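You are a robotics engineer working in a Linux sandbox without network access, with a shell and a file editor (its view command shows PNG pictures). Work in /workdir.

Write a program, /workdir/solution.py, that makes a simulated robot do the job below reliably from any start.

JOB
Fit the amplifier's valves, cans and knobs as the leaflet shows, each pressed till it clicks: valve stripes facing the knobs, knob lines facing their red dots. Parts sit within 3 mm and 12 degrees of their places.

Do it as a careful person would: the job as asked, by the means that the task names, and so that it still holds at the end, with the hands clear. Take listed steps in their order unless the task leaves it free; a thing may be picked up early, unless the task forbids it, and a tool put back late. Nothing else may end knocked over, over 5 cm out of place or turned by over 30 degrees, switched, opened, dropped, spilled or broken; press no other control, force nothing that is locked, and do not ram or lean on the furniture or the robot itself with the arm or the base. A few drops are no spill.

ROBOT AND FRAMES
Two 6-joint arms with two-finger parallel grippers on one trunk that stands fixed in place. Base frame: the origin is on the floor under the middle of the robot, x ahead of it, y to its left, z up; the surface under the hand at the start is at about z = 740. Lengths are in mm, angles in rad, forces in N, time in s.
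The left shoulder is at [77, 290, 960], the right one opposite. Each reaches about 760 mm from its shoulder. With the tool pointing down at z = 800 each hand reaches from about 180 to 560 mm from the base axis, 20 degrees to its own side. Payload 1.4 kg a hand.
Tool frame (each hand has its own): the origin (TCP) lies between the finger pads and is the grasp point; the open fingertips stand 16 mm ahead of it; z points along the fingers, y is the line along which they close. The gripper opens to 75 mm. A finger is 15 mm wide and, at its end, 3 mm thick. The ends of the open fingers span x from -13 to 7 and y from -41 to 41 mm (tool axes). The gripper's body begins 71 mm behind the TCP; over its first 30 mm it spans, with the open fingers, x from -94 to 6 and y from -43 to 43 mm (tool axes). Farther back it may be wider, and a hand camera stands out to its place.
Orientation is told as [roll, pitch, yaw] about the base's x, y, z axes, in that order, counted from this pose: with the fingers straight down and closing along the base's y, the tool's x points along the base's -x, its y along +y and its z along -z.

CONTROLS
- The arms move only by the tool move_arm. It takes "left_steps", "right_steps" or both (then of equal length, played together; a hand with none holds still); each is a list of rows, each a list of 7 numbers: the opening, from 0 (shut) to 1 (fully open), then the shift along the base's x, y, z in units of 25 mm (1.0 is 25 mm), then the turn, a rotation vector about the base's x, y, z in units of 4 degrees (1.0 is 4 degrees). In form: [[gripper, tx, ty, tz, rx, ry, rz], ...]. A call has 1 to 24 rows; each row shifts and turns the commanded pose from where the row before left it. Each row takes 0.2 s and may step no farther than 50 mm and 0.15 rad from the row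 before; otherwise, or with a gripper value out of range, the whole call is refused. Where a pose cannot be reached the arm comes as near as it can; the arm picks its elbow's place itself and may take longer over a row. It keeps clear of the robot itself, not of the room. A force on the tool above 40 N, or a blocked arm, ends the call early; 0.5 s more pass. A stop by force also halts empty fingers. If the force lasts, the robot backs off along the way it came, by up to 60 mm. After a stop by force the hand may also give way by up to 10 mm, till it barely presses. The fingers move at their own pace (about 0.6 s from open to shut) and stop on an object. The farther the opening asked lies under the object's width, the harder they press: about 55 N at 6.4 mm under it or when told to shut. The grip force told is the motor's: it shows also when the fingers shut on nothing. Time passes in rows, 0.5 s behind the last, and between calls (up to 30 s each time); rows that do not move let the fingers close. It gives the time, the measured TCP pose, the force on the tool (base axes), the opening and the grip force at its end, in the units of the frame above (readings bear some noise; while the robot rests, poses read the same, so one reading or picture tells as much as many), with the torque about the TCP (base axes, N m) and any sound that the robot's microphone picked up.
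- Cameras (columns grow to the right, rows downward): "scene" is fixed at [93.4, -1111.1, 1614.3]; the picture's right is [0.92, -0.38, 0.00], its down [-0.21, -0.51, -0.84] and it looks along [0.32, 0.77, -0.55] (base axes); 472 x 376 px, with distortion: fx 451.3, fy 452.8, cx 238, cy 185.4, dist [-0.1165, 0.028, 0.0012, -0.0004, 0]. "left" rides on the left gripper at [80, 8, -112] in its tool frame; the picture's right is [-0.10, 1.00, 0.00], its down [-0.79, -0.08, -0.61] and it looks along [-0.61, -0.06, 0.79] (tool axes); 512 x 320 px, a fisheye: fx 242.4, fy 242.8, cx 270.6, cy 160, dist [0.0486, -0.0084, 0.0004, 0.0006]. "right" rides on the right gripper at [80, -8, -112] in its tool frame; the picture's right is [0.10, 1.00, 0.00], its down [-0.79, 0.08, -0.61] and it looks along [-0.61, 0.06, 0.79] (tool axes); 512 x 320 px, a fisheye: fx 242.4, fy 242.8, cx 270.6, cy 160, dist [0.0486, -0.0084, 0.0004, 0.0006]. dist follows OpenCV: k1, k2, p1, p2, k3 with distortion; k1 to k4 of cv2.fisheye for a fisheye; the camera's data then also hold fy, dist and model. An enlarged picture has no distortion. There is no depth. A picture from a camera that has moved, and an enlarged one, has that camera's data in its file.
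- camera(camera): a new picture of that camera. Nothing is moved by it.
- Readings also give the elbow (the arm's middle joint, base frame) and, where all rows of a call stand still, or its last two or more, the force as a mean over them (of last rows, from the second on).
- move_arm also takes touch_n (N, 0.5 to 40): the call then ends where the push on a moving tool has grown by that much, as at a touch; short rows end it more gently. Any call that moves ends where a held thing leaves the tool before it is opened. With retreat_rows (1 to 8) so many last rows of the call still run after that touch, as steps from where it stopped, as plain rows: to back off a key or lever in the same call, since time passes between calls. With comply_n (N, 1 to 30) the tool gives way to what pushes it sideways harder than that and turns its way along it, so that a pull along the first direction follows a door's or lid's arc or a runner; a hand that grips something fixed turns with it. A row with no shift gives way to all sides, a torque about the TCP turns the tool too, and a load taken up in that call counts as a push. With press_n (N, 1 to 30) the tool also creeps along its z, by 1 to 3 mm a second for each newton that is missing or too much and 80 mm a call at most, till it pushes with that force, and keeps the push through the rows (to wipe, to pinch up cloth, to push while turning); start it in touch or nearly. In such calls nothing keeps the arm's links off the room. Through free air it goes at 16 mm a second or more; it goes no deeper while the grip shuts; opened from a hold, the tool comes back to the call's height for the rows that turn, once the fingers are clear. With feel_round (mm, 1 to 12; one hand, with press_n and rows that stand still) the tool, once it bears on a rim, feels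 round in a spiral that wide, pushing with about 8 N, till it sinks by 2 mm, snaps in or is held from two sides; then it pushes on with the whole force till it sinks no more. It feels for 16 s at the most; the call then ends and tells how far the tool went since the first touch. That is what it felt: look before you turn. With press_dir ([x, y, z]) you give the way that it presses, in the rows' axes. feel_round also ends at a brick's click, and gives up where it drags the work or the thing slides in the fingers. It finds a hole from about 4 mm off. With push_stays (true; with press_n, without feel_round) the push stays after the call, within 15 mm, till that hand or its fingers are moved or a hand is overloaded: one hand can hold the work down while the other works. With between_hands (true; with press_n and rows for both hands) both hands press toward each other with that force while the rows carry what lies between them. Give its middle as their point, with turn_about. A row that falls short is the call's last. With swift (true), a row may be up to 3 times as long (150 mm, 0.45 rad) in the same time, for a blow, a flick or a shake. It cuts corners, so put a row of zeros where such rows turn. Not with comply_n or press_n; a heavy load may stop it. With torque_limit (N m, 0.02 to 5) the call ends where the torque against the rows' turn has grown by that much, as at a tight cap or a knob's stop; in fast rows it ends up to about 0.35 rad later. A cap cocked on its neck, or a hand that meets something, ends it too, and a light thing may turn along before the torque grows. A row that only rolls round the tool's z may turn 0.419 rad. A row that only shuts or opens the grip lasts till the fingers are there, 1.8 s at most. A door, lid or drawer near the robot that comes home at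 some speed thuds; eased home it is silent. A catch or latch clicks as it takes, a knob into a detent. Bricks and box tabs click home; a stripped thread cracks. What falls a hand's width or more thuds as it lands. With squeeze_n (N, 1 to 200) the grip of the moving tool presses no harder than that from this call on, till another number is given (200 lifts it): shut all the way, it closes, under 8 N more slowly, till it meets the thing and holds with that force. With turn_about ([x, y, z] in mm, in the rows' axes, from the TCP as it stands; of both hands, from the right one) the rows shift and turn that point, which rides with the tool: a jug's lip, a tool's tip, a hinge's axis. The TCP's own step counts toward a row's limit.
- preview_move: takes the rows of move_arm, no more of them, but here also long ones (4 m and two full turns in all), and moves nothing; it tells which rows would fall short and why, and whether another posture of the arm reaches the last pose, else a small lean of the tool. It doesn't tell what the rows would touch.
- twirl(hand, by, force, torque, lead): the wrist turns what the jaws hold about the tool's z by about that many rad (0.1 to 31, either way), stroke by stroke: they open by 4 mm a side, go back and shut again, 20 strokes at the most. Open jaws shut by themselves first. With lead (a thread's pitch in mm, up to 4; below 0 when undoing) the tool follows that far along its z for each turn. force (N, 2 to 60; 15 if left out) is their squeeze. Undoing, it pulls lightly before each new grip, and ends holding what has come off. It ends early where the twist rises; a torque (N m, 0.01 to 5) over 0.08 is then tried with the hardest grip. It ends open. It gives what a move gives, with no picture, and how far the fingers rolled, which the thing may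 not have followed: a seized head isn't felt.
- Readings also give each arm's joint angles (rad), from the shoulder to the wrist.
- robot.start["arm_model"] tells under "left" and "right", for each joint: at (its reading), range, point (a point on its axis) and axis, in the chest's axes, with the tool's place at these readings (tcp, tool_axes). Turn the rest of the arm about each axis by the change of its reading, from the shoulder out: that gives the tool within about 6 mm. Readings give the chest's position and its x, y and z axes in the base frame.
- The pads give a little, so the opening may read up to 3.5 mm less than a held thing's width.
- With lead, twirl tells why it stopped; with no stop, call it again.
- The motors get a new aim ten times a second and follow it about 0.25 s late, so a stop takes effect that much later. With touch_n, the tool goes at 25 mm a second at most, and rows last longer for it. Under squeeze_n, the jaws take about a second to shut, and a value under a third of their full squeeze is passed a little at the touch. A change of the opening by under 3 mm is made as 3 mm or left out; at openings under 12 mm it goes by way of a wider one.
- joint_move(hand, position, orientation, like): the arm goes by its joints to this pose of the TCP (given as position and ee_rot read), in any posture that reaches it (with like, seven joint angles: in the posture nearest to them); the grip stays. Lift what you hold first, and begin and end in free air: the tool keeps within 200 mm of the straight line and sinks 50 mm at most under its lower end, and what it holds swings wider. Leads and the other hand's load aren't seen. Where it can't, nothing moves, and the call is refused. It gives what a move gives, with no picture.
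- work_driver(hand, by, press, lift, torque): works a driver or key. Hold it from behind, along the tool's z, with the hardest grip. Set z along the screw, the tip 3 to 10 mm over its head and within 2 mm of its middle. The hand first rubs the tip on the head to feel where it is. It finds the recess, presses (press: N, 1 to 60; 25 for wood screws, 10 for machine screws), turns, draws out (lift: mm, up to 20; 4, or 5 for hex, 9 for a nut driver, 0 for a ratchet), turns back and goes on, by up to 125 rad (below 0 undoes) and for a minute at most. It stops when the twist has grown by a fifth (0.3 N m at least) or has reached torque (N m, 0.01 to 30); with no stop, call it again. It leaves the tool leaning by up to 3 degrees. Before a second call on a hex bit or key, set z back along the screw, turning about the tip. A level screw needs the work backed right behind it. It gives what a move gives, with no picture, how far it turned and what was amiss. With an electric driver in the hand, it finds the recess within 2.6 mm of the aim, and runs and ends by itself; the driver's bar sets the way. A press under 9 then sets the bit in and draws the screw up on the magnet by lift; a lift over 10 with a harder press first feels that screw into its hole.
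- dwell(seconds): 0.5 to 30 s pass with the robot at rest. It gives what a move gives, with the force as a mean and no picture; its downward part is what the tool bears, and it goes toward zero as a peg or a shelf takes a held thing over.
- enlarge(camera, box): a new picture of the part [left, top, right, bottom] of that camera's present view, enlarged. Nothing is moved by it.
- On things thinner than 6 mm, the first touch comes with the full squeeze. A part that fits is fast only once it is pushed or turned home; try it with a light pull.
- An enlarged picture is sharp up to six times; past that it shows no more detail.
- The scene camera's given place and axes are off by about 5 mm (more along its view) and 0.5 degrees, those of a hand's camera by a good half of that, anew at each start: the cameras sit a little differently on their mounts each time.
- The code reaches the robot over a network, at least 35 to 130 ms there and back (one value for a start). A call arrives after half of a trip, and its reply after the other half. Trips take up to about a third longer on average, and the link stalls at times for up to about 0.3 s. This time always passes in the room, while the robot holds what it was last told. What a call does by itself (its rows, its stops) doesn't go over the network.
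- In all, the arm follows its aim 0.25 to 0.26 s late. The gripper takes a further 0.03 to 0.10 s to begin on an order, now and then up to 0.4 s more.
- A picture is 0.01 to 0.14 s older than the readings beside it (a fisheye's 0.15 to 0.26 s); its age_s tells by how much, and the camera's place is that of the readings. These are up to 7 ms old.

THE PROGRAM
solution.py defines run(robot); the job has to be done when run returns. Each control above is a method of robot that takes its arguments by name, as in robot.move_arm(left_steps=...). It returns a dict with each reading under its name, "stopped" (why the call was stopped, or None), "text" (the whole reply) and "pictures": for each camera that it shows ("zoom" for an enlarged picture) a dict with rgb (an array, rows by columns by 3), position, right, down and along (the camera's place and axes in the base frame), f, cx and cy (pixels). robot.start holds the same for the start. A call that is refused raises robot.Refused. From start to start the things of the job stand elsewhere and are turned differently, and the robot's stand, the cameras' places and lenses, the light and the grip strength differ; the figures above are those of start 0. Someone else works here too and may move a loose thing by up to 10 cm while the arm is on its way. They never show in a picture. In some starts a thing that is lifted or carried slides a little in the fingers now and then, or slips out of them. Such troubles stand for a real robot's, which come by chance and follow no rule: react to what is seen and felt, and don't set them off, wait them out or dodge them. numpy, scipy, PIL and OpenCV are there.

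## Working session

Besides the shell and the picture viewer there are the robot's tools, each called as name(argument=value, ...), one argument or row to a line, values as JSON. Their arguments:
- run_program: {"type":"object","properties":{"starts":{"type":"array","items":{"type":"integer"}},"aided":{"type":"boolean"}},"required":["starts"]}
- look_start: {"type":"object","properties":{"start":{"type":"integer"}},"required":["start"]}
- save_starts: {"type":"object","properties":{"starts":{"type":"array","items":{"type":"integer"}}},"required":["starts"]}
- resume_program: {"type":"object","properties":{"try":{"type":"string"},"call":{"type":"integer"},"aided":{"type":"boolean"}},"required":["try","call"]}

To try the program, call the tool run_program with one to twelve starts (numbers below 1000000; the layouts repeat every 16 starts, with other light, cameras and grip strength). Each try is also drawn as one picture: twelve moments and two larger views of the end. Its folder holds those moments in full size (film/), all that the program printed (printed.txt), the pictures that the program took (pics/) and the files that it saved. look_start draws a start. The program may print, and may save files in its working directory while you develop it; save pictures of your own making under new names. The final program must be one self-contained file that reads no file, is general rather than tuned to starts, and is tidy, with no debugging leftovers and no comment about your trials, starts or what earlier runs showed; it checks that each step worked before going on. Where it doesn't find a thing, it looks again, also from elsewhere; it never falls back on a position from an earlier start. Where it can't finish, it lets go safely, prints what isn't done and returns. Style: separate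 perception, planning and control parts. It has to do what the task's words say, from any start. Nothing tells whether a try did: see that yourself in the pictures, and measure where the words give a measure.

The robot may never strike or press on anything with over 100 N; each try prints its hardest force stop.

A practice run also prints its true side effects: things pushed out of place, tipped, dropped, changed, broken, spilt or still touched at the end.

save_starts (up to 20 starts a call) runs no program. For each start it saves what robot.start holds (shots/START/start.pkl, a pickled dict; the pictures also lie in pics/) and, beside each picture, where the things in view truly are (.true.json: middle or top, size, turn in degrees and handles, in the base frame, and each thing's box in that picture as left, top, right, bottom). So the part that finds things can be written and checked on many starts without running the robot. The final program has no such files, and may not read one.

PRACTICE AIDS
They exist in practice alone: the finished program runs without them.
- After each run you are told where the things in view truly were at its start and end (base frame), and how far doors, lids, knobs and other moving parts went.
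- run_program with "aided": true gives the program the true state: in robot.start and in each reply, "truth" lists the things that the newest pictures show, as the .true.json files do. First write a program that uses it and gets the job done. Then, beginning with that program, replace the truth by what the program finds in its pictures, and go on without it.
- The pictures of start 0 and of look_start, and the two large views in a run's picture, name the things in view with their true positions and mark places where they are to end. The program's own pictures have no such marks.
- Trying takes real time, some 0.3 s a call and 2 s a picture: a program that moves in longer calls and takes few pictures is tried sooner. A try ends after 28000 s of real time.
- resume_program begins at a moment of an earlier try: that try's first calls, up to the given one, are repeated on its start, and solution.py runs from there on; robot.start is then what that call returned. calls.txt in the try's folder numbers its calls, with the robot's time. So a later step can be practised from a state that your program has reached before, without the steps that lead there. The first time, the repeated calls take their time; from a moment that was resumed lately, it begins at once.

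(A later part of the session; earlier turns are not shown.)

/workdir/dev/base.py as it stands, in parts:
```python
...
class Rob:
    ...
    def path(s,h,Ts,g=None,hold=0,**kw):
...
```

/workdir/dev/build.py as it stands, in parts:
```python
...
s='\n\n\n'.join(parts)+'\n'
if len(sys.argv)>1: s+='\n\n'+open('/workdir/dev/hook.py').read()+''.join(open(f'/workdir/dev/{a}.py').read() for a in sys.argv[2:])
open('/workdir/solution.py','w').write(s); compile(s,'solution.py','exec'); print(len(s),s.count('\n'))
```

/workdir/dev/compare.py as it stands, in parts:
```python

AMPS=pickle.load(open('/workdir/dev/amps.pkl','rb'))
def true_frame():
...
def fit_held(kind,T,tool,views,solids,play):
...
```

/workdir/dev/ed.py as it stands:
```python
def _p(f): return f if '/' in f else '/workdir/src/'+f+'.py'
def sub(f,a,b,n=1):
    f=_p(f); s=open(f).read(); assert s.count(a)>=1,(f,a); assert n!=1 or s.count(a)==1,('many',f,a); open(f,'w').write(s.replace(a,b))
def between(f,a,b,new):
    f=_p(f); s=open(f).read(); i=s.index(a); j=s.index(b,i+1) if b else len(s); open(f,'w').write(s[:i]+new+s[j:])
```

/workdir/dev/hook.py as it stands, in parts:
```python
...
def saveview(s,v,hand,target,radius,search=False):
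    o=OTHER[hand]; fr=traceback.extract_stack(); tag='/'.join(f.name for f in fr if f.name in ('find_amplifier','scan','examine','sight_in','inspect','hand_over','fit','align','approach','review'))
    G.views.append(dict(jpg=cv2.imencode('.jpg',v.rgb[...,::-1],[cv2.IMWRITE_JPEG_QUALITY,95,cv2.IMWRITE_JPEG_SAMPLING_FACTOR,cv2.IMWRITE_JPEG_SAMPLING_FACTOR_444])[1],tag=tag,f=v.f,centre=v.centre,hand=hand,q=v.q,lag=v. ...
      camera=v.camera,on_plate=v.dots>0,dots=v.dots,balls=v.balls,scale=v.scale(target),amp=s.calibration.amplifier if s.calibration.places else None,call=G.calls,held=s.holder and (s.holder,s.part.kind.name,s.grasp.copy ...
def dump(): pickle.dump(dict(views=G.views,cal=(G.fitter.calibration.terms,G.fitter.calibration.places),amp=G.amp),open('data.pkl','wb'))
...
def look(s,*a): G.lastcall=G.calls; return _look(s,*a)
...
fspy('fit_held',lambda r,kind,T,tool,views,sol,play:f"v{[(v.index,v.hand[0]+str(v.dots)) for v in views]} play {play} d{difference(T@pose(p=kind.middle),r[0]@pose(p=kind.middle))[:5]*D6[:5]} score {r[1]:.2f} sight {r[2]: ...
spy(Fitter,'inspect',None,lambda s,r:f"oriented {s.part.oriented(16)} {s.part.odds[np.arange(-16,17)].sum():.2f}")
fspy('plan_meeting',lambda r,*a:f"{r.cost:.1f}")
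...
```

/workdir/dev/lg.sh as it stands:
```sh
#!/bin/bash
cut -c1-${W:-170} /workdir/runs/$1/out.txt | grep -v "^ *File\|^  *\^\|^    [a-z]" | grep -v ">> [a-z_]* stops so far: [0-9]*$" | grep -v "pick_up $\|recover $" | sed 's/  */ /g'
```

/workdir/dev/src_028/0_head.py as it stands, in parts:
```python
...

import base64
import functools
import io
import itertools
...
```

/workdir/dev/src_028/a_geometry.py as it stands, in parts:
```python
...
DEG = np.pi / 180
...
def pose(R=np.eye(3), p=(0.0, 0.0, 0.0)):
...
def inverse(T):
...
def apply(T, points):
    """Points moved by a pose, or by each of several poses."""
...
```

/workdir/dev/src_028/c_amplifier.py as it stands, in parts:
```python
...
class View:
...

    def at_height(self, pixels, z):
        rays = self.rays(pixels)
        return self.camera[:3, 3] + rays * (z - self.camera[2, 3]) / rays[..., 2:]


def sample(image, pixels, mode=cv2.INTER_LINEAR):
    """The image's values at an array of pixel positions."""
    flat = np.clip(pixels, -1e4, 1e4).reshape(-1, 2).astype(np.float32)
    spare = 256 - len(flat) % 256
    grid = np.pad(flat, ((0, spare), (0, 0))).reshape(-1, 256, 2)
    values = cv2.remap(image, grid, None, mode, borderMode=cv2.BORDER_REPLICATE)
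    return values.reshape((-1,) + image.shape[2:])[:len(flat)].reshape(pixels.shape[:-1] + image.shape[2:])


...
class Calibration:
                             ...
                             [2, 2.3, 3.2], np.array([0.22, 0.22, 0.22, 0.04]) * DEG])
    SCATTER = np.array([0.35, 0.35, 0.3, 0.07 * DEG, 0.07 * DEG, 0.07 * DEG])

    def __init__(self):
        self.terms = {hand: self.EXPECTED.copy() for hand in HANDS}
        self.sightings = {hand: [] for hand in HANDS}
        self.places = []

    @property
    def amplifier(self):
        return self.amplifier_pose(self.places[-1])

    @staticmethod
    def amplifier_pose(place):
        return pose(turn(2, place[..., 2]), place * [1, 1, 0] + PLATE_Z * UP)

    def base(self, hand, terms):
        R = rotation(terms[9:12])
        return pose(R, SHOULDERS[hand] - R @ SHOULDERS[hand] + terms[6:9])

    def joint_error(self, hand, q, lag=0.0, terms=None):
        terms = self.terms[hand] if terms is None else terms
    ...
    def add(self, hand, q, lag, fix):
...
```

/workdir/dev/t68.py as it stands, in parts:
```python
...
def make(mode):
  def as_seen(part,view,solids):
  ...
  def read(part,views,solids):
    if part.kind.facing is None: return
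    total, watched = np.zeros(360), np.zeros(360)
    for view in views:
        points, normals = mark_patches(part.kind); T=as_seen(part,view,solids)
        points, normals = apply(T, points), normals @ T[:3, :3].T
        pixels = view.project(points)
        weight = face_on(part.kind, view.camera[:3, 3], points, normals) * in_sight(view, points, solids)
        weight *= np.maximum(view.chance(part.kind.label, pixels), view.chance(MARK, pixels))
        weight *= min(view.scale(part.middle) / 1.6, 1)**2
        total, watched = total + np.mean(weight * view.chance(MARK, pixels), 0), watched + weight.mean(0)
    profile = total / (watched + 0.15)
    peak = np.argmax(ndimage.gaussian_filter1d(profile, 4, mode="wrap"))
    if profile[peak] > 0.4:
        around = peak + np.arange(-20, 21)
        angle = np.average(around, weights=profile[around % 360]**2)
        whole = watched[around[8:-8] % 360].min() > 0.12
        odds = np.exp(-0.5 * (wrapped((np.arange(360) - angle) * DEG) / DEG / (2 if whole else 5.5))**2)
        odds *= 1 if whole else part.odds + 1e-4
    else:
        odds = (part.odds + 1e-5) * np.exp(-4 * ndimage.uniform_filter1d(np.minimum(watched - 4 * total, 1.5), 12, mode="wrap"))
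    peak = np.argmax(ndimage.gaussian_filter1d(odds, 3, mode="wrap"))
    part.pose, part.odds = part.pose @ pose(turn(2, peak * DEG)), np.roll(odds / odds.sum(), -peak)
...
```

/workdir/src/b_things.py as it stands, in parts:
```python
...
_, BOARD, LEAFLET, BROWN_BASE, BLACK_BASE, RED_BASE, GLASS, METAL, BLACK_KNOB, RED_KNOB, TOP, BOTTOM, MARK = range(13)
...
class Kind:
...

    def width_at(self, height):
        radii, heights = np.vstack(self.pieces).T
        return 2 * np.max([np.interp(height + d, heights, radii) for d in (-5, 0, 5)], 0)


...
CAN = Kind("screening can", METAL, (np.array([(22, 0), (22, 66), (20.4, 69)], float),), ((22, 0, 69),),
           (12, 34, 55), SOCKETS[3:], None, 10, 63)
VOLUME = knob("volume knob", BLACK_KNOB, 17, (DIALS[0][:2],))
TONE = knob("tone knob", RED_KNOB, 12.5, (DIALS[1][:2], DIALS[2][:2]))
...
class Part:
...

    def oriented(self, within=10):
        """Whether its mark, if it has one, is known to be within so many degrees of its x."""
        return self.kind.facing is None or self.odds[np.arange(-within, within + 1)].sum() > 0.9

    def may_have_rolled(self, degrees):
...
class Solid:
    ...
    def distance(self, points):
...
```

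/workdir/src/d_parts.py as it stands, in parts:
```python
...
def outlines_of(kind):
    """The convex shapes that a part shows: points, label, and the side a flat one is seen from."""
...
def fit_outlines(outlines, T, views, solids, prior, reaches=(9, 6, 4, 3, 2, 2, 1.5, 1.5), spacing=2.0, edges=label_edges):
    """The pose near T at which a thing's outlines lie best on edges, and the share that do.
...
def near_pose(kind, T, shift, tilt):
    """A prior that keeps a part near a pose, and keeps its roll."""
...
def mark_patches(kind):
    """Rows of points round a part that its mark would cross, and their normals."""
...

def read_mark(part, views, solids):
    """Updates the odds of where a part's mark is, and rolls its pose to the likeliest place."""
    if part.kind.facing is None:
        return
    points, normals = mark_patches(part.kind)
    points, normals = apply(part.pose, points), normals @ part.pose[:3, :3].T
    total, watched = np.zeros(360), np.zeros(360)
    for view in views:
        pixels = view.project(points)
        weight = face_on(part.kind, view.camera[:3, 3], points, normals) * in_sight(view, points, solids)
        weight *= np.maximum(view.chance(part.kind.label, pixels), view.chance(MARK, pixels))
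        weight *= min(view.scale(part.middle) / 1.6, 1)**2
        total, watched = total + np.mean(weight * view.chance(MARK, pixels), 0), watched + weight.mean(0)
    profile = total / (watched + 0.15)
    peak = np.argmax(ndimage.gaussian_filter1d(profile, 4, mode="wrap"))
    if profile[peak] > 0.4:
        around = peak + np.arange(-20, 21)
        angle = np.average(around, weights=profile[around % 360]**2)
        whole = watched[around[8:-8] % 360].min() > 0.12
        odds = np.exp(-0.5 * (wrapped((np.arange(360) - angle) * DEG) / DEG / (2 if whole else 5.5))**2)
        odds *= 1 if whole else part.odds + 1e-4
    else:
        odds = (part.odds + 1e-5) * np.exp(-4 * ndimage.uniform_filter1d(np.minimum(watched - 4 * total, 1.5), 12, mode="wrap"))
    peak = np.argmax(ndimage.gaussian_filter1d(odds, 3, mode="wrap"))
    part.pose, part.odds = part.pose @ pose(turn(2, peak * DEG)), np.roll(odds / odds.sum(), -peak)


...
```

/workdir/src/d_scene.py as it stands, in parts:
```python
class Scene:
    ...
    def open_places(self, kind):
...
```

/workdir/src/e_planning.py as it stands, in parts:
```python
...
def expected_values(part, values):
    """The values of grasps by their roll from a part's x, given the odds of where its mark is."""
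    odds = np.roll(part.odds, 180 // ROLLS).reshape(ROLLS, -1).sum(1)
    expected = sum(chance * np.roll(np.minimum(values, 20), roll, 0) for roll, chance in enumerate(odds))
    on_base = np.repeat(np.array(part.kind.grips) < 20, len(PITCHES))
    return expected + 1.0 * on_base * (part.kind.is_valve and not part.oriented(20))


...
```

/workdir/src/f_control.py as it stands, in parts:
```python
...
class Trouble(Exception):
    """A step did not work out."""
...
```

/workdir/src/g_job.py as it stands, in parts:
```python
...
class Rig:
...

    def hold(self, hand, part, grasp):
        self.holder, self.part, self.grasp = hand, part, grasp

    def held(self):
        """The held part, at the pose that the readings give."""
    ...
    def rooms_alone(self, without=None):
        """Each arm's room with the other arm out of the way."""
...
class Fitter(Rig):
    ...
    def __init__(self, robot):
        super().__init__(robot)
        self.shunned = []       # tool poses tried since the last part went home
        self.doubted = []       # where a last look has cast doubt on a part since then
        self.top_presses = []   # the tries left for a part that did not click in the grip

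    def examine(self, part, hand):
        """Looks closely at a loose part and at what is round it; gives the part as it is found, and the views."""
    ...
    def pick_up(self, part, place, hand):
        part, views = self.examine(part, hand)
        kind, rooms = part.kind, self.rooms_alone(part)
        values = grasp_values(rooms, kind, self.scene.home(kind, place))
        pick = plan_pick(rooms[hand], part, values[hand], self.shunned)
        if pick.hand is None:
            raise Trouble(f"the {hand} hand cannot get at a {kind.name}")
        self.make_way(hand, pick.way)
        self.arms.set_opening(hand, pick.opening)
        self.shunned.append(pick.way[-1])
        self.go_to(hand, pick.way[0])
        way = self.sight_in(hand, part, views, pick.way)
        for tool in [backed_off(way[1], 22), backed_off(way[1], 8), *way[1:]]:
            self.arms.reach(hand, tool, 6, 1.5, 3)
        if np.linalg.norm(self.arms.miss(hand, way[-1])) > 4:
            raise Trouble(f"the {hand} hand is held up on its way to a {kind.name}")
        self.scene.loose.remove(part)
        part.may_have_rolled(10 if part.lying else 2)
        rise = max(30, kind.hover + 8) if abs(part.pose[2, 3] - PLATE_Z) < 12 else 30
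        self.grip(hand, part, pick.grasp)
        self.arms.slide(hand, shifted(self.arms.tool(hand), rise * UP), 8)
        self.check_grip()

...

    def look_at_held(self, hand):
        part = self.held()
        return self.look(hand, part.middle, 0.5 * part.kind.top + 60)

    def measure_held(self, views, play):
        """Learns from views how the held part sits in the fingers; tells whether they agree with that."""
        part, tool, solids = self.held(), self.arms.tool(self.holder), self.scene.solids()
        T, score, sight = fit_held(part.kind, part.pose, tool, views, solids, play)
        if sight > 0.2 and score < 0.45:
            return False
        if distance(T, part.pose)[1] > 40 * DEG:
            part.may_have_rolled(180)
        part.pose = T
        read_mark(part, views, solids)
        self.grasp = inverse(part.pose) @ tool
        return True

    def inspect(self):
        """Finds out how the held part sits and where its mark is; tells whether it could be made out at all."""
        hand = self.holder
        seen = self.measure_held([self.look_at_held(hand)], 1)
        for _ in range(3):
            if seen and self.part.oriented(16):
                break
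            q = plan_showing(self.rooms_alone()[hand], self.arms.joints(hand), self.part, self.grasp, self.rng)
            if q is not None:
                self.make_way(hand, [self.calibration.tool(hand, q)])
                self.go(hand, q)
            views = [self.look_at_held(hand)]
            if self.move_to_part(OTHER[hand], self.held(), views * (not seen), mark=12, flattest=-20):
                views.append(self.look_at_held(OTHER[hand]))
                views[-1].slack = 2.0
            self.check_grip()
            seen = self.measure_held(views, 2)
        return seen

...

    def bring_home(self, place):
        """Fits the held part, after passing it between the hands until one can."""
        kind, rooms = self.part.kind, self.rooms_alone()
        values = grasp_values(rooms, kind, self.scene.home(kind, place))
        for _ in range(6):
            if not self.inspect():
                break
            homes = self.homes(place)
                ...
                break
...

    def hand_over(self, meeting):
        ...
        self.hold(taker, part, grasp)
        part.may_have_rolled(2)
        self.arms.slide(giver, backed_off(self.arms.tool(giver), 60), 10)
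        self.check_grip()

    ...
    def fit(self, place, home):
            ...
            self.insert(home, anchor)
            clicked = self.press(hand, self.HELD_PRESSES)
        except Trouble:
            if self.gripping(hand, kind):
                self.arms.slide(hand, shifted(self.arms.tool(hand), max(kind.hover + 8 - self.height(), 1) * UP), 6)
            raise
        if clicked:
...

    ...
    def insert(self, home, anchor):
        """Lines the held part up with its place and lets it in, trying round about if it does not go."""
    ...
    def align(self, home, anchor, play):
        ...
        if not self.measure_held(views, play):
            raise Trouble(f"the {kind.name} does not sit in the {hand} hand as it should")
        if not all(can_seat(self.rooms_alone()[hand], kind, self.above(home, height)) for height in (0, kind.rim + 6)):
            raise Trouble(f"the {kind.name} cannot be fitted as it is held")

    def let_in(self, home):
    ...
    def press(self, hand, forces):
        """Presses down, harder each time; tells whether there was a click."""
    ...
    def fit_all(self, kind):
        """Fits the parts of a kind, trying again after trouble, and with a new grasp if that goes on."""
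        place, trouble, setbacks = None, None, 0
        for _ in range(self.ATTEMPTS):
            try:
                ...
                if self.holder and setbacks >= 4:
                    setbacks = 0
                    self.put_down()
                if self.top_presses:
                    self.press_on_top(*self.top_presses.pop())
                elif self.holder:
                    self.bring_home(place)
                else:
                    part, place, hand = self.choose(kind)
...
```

View /workdir/view/a.png

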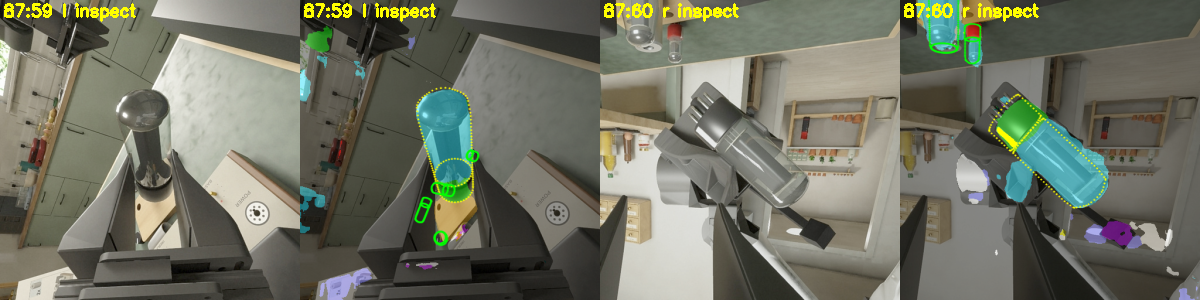

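```bash
cd /workdir/dev; cat > /tmp/e.py <<'EOF'
import sys; sys.path.insert(0,'/workdir/dev')
from ed import *
sub('0_head','import base64\n','import base64\nimport copy\n')
between('c_amplifier','\n    def at_height','\n\ndef sample','')
sub('d_parts','''def read_mark(part, views, solids):''','''def as_seen(part, view, solids):
    """The pose at which a view shows a part, which is off its own if the camera's place is in doubt."""
    if view.slack < 1:
        return part.pose
    exact = copy.copy(view)
    exact.slack = 0.01
    prior = near_pose(part.kind, part.pose, view.slack, 0.005)
    return fit_outlines(outlines_of(part.kind), part.pose, [exact], solids, prior, (3, 2, 1.5, 1.5))[0]


def read_mark(part, views, solids):''')
sub('d_parts','''    points, normals = mark_patches(part.kind)
    points, normals = apply(part.pose, points), normals @ part.pose[:3, :3].T
    total, watched = np.zeros(360), np.zeros(360)
    for view in views:
''','''    patches, outward = mark_patches(part.kind)
    total, watched = np.zeros(360), np.zeros(360)
    for view in views:
        T = as_seen(part, view, solids)
        points, normals = apply(T, patches), outward @ T[:3, :3].T
''')
sub('b_things','''    def oriented(self, within=10):
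        """Whether its mark, if it has one, is known to be within so many degrees of its x."""
''','''    def oriented(self):
        """Whether its mark, if it has one, is known to be near enough to its x.
        A valve's key forgives some doubt; a knob goes on at any angle."""
        within = 16 if self.kind.is_valve else 8
''')
sub('e_planning','not part.oriented(20)','not part.oriented()')
sub('g_job','self.part.oriented(16)','self.part.oriented()',2)
sub('g_job','''        part.may_have_rolled(10 if part.lying else 2)
''','''        part.may_have_rolled(10 if part.lying else 2)
''')
sub('g_job','''    def hold(self, hand, part, grasp):
        self.holder, self.part, self.grasp = hand, part, grasp
''','''    def hold(self, hand, part, grasp):
        self.holder, self.part, self.grasp = hand, part, grasp
''')
sub('g_job','''        part.may_have_rolled(10 if part.lying else 2)
''','''        part.may_have_rolled(10 if part.lying else part.kind.roll_in_grip)
''')
sub('g_job','''        part.may_have_rolled(2)
''','''        part.may_have_rolled(kind.roll_in_grip)
''')
sub('b_things','''    def width_at(self, height):''','''    @property
    def roll_in_grip(self):
        """By how many degrees it may turn as the fingers shut on it."""
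        return 3 if self.is_valve else 7

    def width_at(self, height):''')
between('g_job','    def look_at_held','    def inspect','''    def look_at_held(self, hand):
        part = self.held()
        view = self.look(hand, part.middle, 0.5 * part.kind.top + 60)
        if part.kind in (VOLUME, TONE):     # in the shade of the fingers their colours are alike
            view.labels[part.kind.label] = cv2.add(view.labels[BLACK_KNOB], view.labels[RED_KNOB])
        return view

    def measure_held(self, views, play):
        """Learns from views how the held part sits in the fingers; tells whether that is certain.
        One view is not enough for a part that seems to have slid."""
        part, tool, solids = self.held(), self.arms.tool(self.holder), self.scene.solids()
        T, score, sight = fit_held(part.kind, part.pose, tool, views, solids, play)
        if sight > 0.2 and score < 0.45:
            return False
        shift, angle = np.linalg.norm(apply(T, part.kind.middle) - part.middle), distance(T, part.pose)[1] / DEG
        if angle > 8:
            part.may_have_rolled(angle / 2 if angle < 40 else 180)
        part.pose = T
        read_mark(part, views, solids)
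        self.grasp = inverse(part.pose) @ tool
        return len(views) > 1 or shift < 7 and angle < 15

''')
sub('g_job','''            raise Trouble(f"the {kind.name} does not sit in the {hand} hand as it should")
''','''            raise Trouble(f"the {kind.name} does not sit in the {hand} hand as it should")
        if not self.part.oriented():
            raise Trouble(f"the mark of the {kind.name} has to be looked at again")
''')
sub('/workdir/dev/hook.py','s.part.oriented(16)','s.part.oriented()')
sub('/workdir/dev/compare.py','part.oriented(16)','part.oriented()')
EOF
python /tmp/e.py; sed -n 40,50p ../src/c_amplifier.py
```

```text
    def rays(self, pixels):
        v = (np.asarray(pixels, float) - self.centre) / self.f
        return unit(np.concatenate([v, np.ones_like(v[..., :1])], -1) @ self.camera[:3, :3].T)


def sample(image, pixels, mode=cv2.INTER_LINEAR):
    """The image's values at an array of pixel positions."""
    flat = np.clip(pixels, -1e4, 1e4).reshape(-1, 2).astype(np.float32)
    spare = 256 - len(flat) % 256
    grid = np.pad(flat, ((0, spare), (0, 0))).reshape(-1, 256, 2)
```

```bash
cd /workdir; python dev/t62.py 031 | cut -c1-200 | tail -60; cat dev/t62.py
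```

```text
76  re(10)25*, po(10)25*, po(5)..30*b, dr(9)25*, dr(7)25*, sc(5)..30b,34*b, sc(9)..30*, vo(9)25*, to(7)25*, to(6)25*,
77  re(10)25*, po(10)25*, po(10)25*, dr(10)25*, dr(10)..30*, sc(3)..30*, sc(5)..30*, vo(10)25*, to(7)..30*, to(10)25*,
78  re(9)25*, po(9)25*, po(10)25*, dr(5)..30*, dr(5)25*, sc(9)..34*, sc(5) sc(5) sc(6) sc(7)25*, vo(9)25*, to(10)25*, to(10)..30*,
79  re(10)25*, po(5)..30*b, po(10)25*, dr(9)25*, dr(7)25*, sc(5)25*, sc(9)..30*, vo(9)25*, to(10)..30*, to(9)25*,
80  re(7)25*, po(10)..30*, po(9)25*, dr(10)25*, dr(9)..30*, sc(9)..39b,43b,28,34,39b,43b,28,34,39b,43b, sc(5)..34b,28,34b,39b,43b,28,34,39b,43b,28,34b,39b,43b, sc(9)..34b,39b,43b,28,34,39b,43b,28,34b,
82  re(10)25*, po(10)25*, po(9)25*, dr(9)25*, dr(10)25*, sc(10)25*, sc(2)..30*, vo(9)..30*, to(10)25*, to(7)25*,
83  re(7)..30*b, po(9)25*, po(9)..30*, dr(9)25*, dr(9)25*, sc(9)..43b,28,34,39,43b,28,34,39,43b, sc(7)..39b,43b,28,34,39b,43b,28,34,39b,43b, sc(5)..34b,28,34,39,43b,28,34,39b,43b,28,34,39,43b, sc(2)..
85  re(9)25*, po(9)25*, po(7)25*, dr(9)25*, dr(9)25*, sc(9)25*, sc(3)..30*b, vo(9)25*, to(9)25*, to(9)..30*,
86  re(5)25*b, po(9)25*, po(9)25*, dr(7)25*, dr(9)25*, sc(2) sc(5)25*, sc(9)25*, vo(10)25*, to(10)25*, to(10)..30*,
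87  re(7)25*, po(10)..30*, po(9)25*, dr(9)25*, dr(9)..30*, sc(10)..30*, sc(10)..30*, vo(9)..34*, to(10)25*, to(7)..30*b,
89  re(9)25*, po(9)..30*, po(7)25*, dr(9)25*, dr(10)25*, sc(10)..30*, sc(7)..30*b, vo(10)25*, to(10)25*, to(10)..30*,
91  re(9)25*, po(9)25*, po(7)..30*b, dr(9)25*, dr(10)25*, sc(9)25*, sc(7)..30*, vo(10)..30*, to(9)25*, to(9)25*,
import re,glob,sys
for p in sorted(glob.glob(f'/workdir/runs/{sys.argv[1]}_*/out.txt')):
    out=[]; cur=None
    for l in open(p):
        m=re.search(r' fit (\w+) \w+ (\w+) z \[(.*?)\]',l)
        if m: z=[float(x) for x in m[3].split()]; out.append(f" {m[1][:2]}({-z[2]:.0f})")
        m=re.search(r'push: (\d+)N z (\S+)',l)
        if m and int(m[1])>10 and out: out.append(f"{m[1]}"+('*' if snap else '')+('b' if blk else '')+','); 
        if 'push:' in l or ' fit ' in l: snap=blk=False
        if 'snap' in l: snap=True
        if 'blocked' in l or 'stopped' in l: blk=True
    s=''.join(out); s=re.sub(r'(?<=\))(\d\d,)+(?=\d\d)','..',s); print(p.split('start')[1][:4].strip('/ou'),s[:230])
```

```bash
cd /workdir/dev; cat > /tmp/e.py <<'EOF'
import sys; sys.path.insert(0,'/workdir/dev')
from ed import *
sub('g_job','''        self.top_presses = []   # the tries left for a part that did not click in the grip
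''','''        self.top_presses = []   # the tries left for a part that did not click in the grip
        self.places = []        # where the held part is to go, then where else it may be tried
''')
sub('g_job','''    def bring_home(self, place):
        """Fits the held part, after passing it between the hands until one can."""
        kind, rooms = self.part.kind, self.rooms_alone()
''','''    def bring_home(self):
        """Fits the held part, after passing it between the hands until one can."""
        kind, place, rooms = self.part.kind, self.places[0], self.rooms_alone()
''')
sub('g_job','''            clicked = self.press(hand, self.HELD_PRESSES)
''','''            clicked = self.press(hand, self.HELD_PRESSES)
            if not clicked and self.places[1:]:
                self.places.pop(0)
                raise Trouble(f"the {kind.name} does not click in this place, and may belong in the other")
''')
sub('g_job','''        place, trouble, setbacks = None, None, 0
''','''        trouble, setbacks = None, 0
''')
sub('g_job','''                    self.bring_home(place)
''','''                    self.bring_home()
''')
sub('g_job','''                    setbacks = 0
                    self.pick_up(part, place, hand)
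''','''                    self.places = [place] + [other for other in self.scene.open_places(kind) if other != place and kind is CAN]
                    setbacks = 0
                    self.pick_up(part, place, hand)
''')
EOF
python /tmp/e.py; cd ..; W=170 dev/lg.sh 031_start78 | grep -v "vs edges" | awk '/examine screening/{f=1} f' | sed -n 20,110p
```

```text
 932 #450 sight_in: v133 shift [ 0.1 -1.4 0.6] err[-0.3 -1.7 -0.4] tilt 92/93
 947 #458 grip TROUBLE the right hand has no proper hold of a screening can
 947 #458 pick_up TROUBLE the right hand has no proper hold of a screening can
 952 #461 examine screening can right [583.8 -78.1 765. ]
 968 #468 examine TROUBLE a screening can is not where it was
 968 #468 pick_up TROUBLE a screening can is not where it was
 972 #469 examine screening can right [554.2 -78.8 779.8]
 987 #477 examine: v[137, 138, 139] [554.1 -78.1 779.7] err[ 0.2 0.1 -0.3] tilt 91/90 oriented True n=4
 994 #480 sight_in: v140 shift [ 0.6 -0.2 -0.4] err[ 0.8 -0.1 -0.7] tilt 91/90
 1006 #487 grip: width 43.2 miss [-3. 7.5 4.4]
 1009 #489 fit_held: v[(141, 'r0')] play 1 d[ 0.2 0.2 -1.1 -0.6 0.2] score 0.86 sight 1.00 err[ -5.8 -4.5 -11. ] tilt 89/96
 1009 #489 inspect: oriented True 0.09
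 1009 #489 fit screening can right z [ 8.5 -1.4 -5.1] cost 2.1
 1023 #496 approach: anchor (143, 19)
 1023 #498 fit_held: v[(144, 'r0'), (145, 'l19')] play 3 d[ 0.1 4.7 -2.7 -3.9 -0.9] score 0.90 sight 1.67 err[ 4.4 -6.6 1.3] tilt 4/15
 1030 #503 >> move_arm heard: pop
 1034 #505 fit_held: v[(146, 'r0'), (147, 'l19')] play 1.5 d[ 0.4 0. -0.8 -0.3 -0. ] score 0.89 sight 1.56 err[ 5.2 -7.9 0. ] tilt 6/20
 1052 #510 push: 6N z 22.7 xy [539.6 91.1]
 1054 #511 let_in: False (13: z32.0 [11.2 21.8]) (12: z29.0 [12.9 22. ]) (11: z27.3 [13.8 21.8]) (3: z23.8 [15.9 22. ]) (19: z25.6 [14.4 22. ])
 1056 #514 fit_held: v[(148, 'r0'), (149, 'l19')] play 1.5 d[ 0.2 -0.6 -0.6 0.4 -0. ] score 0.90 sight 1.53 err[ 6.2 -8.4 -1. ] tilt 6/20
 1075 #519 push: 6N z 23.6 xy [538.7 91.2]
 1077 #520 let_in: False (13: z25.6 [14.6 22.1]) (12: z25.3 [15. 22.]) (11: z25.1 [14.9 22.1]) (3: z23.5 [16. 22.2]) (19: z26.0 [13.9 22. ])
 1079 #523 fit_held: v[(150, 'r0'), (151, 'l19')] play 1.5 d[-0.1 -0.1 -1.1 0.4 0.4] score 0.89 sight 1.53 err[ 6.3 -7.6 -2.2] tilt 5/19
 1097 #528 push: 6N z 20.7 xy [538.5 92. ]
 1099 #529 let_in: False (13: z25.9 [13.3 21. ]) (12: z25.3 [13.7 21. ]) (11: z25.2 [13.8 21.2]) (3: z22.7 [15.3 21.1]) (19: z25.0 [13.6 21.1])
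 1101 #532 fit_held: v[(152, 'r0'), (153, 'l19')] play 1.5 d[ 0.2 0.9 -1.3 0.6 0.3] score 0.90 sight 1.52 err[ 5.7 -7.7 -3.1] tilt 6/20
 1119 #537 push: 6N z 22.7 xy [536.1 90.9]
 1121 #538 let_in: False (13: z24.3 [12.9 24.4]) (12: z24.4 [13. 24.4]) (11: z23.9 [13. 24.3]) (3: z22.7 [14.1 24.5]) (19: z27.6 [10.8 24. ])
 1124 #541 fit_held: v[(154, 'r0'), (155, 'l19')] play 1.5 d[ 0.3 -0.1 -2.9 0.6 -0.5] score 0.92 sight 1.58 err[ 6.5 -6.8 -5.6] tilt 6/19
 1141 #546 push: 6N z 20.5 xy [535.2 92.1]
 1144 #547 let_in: False (13: z23.8 [12.1 23.6]) (12: z23.6 [12.5 23.7]) (11: z23.2 [12.8 23.5]) (3: z21.2 [13.9 23.6]) (19: z25.8 [10.8 23.1])
 1146 #550 fit_held: v[(156, 'r0'), (157, 'l19')] play 1.5 d[ 0.1 -0.1 -1.7 0.1 0.3] score 0.91 sight 1.57 err[ 6.1 -6.5 -7.9] tilt 5/18
 1163 #555 push: 6N z 18.3 xy [535.4 92.4]
 1165 #556 let_in: False (13: z23.0 [ 9.7 24.2]) (12: z22.7 [ 9.8 24.1]) (11: z22.5 [ 9.7 24.2]) (3: z19.9 [11.5 24.3]) (19: z23.0 [ 9.8 23.7])
 1168 #559 fit_held: v[(158, 'r0'), (159, 'l19')] play 1.5 d[-0.8 1.7 -0.3 2.9 0.4] score 0.92 sight 1.61 err[ 5.9 -6.1 -7.1] tilt 5/18
 1185 #564 push: 6N z 18.9 xy [528.2 94.4]
 1187 #565 let_in: False (13: z22.5 [ 4.5 25.4]) (12: z21.8 [ 4.8 25. ]) (11: z21.3 [ 4.9 25.3]) (3: z19.7 [ 6.1 25.6]) (19: z24.9 [ 2.7 24.1])
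 1190 #568 fit_held: v[(160, 'r0'), (161, 'l19')] play 1.5 d[ 0.3 -0. -0.5 2.5 0.1] score 0.85 sight 1.65 err[ 4.7 -7.6 -8.1] tilt 5/17
 1207 #573 push: 6N z 18.1 xy [522.2 92.4]
 1209 #574 let_in: False (13: z18.5 [-0.3 23. ]) (12: z18.2 [-0.2 23. ]) (11: z17.8 [-0.1 22.8]) (3: z17.0 [ 1.5 22.5]) (19: z18.5 [ 1.9 22.3])
 1212 #575 fit TROUBLE the screening can does not go into its place
 1212 #575 bring_home TROUBLE the screening can does not go into its place
 1219 #579 fit_held: v[(162, 'r0')] play 1 d[-0.1 -0.6 1.6 0.1 -0.4] score 0.89 sight 1.00 err[ 2.7 -4.1 -2.9] tilt 4/6
 1219 #579 inspect: oriented True 0.09
 1219 #579 fit screening can right z [ 8.8 -1.5 -4.6] cost 2.3
 1233 #587 approach: anchor (164, 15)
 1233 #589 fit_held: v[(165, 'r0'), (166, 'l15')] play 3 d[-0.4 0.6 0.9 -4.5 -1.4] score 0.91 sight 1.86 err[ 2.9 -5. -2. ] tilt 4/8
 1244 #596 fit_held: v[(167, 'r0'), (168, 'l15')] play 1.5 d[ 0.4 -0.3 0.2 -1.5 0.1] score 0.91 sight 1.73 err[ 2.2 -4. -2.8] tilt 2/8
 1255 #601 push: 6N z 19.3 xy [531.4 70.9]
 1256 #602 let_in: False (13: z19.4 [ 6.3 -4.7]) (12: z19.5 [ 4.4 -2.2]) (11: z19.4 [ 4.6 -2.3]) (3: z18.3 [ 7.3 -2.9]) (19: z14.9 [ 0.6 -6.3])
 1258 #605 fit_held: v[(169, 'r0'), (170, 'l15')] play 1.5 d[ 0. 0.1 0.5 -0.8 0.5] score 0.93 sight 1.72 err[ 2.6 -3.7 -2.7] tilt 2/9
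 1268 #610 push: 6N z 8.3 xy [528.9 70.7]
 1270 #611 let_in: False (13: z9.0 [ 0.7 -6.9]) (12: z9.4 [ 0.5 -6.3]) (11: z11.8 [ 1.7 -4.9]) (3: z8.0 [ 2.5 -4. ]) (19: z13.7 [ 0.1 -6.1])
 1272 #614 fit_held: v[(171, 'r0'), (172, 'l15')] play 1.5 d[-0.3 0.5 0.5 -0. -0.4] score 0.93 sight 1.74 err[ 1.4 -3.4 -2. ] tilt 0/9
 1282 #619 push: 6N z 8.4 xy [528.8 72.5]
 1284 #620 let_in: False (13: z12.2 [ 1.1 -5. ]) (12: z12.6 [ 1. -4.8]) (11: z12.3 [ 1.1 -4.9]) (3: z7.9 [ 1.2 -4.5]) (19: z14.9 [ 0.8 -4.1])
 1286 #623 fit_held: v[(173, 'r0'), (174, 'l15')] play 1.5 d[ 0.1 0.1 -0.5 -0.1 -0.3] score 0.93 sight 1.74 err[ 1.1 -2.8 -2.5] tilt 1/8
 1296 #628 push: 6N z 9.1 xy [529. 72.3]
 1298 #629 let_in: False (13: z13.3 [ 1.5 -1.9]) (12: z13.2 [ 1.2 -1.8]) (11: z12.4 [ 1.3 -1.9]) (3: z8.1 [ 1.9 -1.7]) (19: z14.9 [-0.9 -3. ])
 1299 #632 fit_held: v[(175, 'r0'), (176, 'l15')] play 1.5 d[ 0.1 -0.4 -0. -0.1 -0.4] score 0.92 sight 1.75 err[ 0.9 -2.4 -1.3] tilt 0/7
 1310 #637 push: 6N z 8.2 xy [527.3 73.4]
 1311 #638 let_in: False (13: z13.6 [ 1.6 -2.7]) (12: z13.4 [ 1.4 -2.5]) (11: z13.4 [ 1.4 -2.5]) (3: z8.0 [ 1.6 -2.4]) (19: z13.8 [ 0.1 -2.9])
 1313 #641 fit_held: v[(177, 'r0'), (178, 'l15')] play 1.5 d[ 0. 0.1 0.2 -1. -0.1] score 0.93 sight 1.74 err[ 0.4 -2.6 -1.9] tilt 1/6
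 1323 #646 push: 6N z 8.8 xy [530.1 73.8]
 1325 #647 let_in: False (13: z13.5 [-1.2 -2.1]) (12: z12.7 [-0.8 -1.8]) (11: z12.1 [-0.5 -2.2]) (3: z8.3 [ 1.3 -1. ]) (19: z14.7 [-1.1 -1.7])
 1327 #650 fit_held: v[(179, 'r0'), (180, 'l15')] play 1.5 d[-0.2 0.3 -0.4 0.7 0.8] score 0.92 sight 1.73 err[ 1.4 -2.9 -1.8] tilt 1/6
 1337 #655 push: 6N z 8.4 xy [528.2 74. ]
 1339 #656 let_in: False (13: z13.5 [ 1. -1.8]) (12: z11.6 [ 0.5 -2. ]) (11: z10.8 [-0.1 -2.2]) (3: z8.0 [ 0.8 -1.3]) (19: z14.3 [-0.9 -2.6])
 1342 #657 fit TROUBLE the right arm cannot reach along its way
 1342 #657 bring_home TROUBLE the right arm cannot reach along its way
 1346 #660 fit_held: v[(181, 'r0')] play 1 d[0. 0.2 0.3 0.2 0.4] score 0.91 sight 1.00 err[ 0.6 -2.8 -2.1] tilt 1/8
 1346 #660 inspect: oriented True 0.09
 1346 #660 fit screening can right z [ 8.3 -0. -5.6] cost 2.1
 1355 #666 approach: anchor (183, 15)
 1355 #668 fit_held: v[(184, 'r0'), (185, 'l15')] play 3 d[ 0.4 -1.7 -0.2 -0.2 -2. ] score 0.93 sight 1.91 err[ 3.3 -3.9 -1.3] tilt 2/7
 1365 #675 fit_held: v[(186, 'r0'), (187, 'l15')] play 1.5 d[ 0.4 0. -0.8 -0.6 -0.2] score 0.90 sight 1.85 err[ 4. -3.9 -3.3] tilt 1/5
 1376 #680 push: 6N z 19.5 xy [532.8 76.3]
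 1378 #681 let_in: False (13: z19.1 [ 3.2 -0.5]) (12: z18.7 [3. 0.8]) (11: z18.8 [3.9 1.1]) (3: z17.9 [7.6 1.8]) (19: z17.2 [ 0.4 -2.8])
 1379 #684 fit_held: v[(188, 'r0'), (189, 'l15')] play 1.5 d[-0.6 0.6 1.3 -0.1 0.6] score 0.91 sight 1.80 err[ 1.4 -2.6 -2.2] tilt 1/6
 1390 #689 push: 6N z 8.4 xy [529.3 74.4]
 1392 #690 let_in: False (13: z9.4 [ 1.3 -3.3]) (12: z10.7 [ 0.3 -2. ]) (11: z9.6 [ 0.6 -2. ]) (3: z8.2 [ 1.4 -1.2]) (19: z14.3 [-0.6 -2.6])
 1394 #693 fit_held: v[(190, 'r0'), (191, 'l15')] play 1.5 d[ 0.1 0.2 -0.1 -0.6 0.2] score 0.89 sight 1.83 err[ 1.2 -1.7 -1. ] tilt 1/6
 1404 #698 push: 6N z 8.6 xy [530. 75.2]
 1406 #699 let_in: False (13: z13.8 [ 0.4 -2.7]) (12: z13.3 [ 0.5 -2.6]) (11: z11.5 [ 0.6 -2.6]) (3: z8.1 [ 1.2 -2. ]) (19: z14.1 [-0. -2.7])
 1407 #702 fit_held: v[(192, 'r0'), (193, 'l15')] play 1.5 d[ 0.1 0.4 -0.2 -0.1 -0.1] score 0.90 sight 1.84 err[ 0.9 -2.8 -1.3] tilt 0/6
 1415 #705 push: 6N z 8.4 xy [529. 74.7]
 1416 #706 let_in: False (13: z13.0 [ 0.1 -0.5]) (3: z8.0 [0.5 0.3]) (19: z15.6 [-0.6 -0.1])
 1418 #709 fit_held: v[(194, 'r0'), (195, 'l15')] play 1.5 d[-0.3 0. -0.2 0. -0. ] score 0.90 sight 1.85 err[ 0.7 -2.2 -1.2] tilt 0/6
 1428 #714 push: 6N z 8.7 xy [528.7 75.2]
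 1430 #715 let_in: False (13: z14.9 [ 1. -1.4]) (12: z11.3 [ 1.2 -1.5]) (11: z11.7 [ 1. -1.6]) (3: z8.1 [ 1.7 -1.1]) (19: z17.3 [ 0.1 -1.6])
 1432 #718 fit_held: v[(196, 'r0'), (197, 'l15')] play 1.5 d[-0. -0.1 0.3 -0.2 0.1] score 0.89 sight 1.84 err[ 1.1 -2.8 -1. ] tilt 1/5
```

```bash
cd /workdir/dev; R=031 python rv2.py 6 260 n+pw 78:141,144,145,146,147,148,149,194,195
```

```text
(no output)
```

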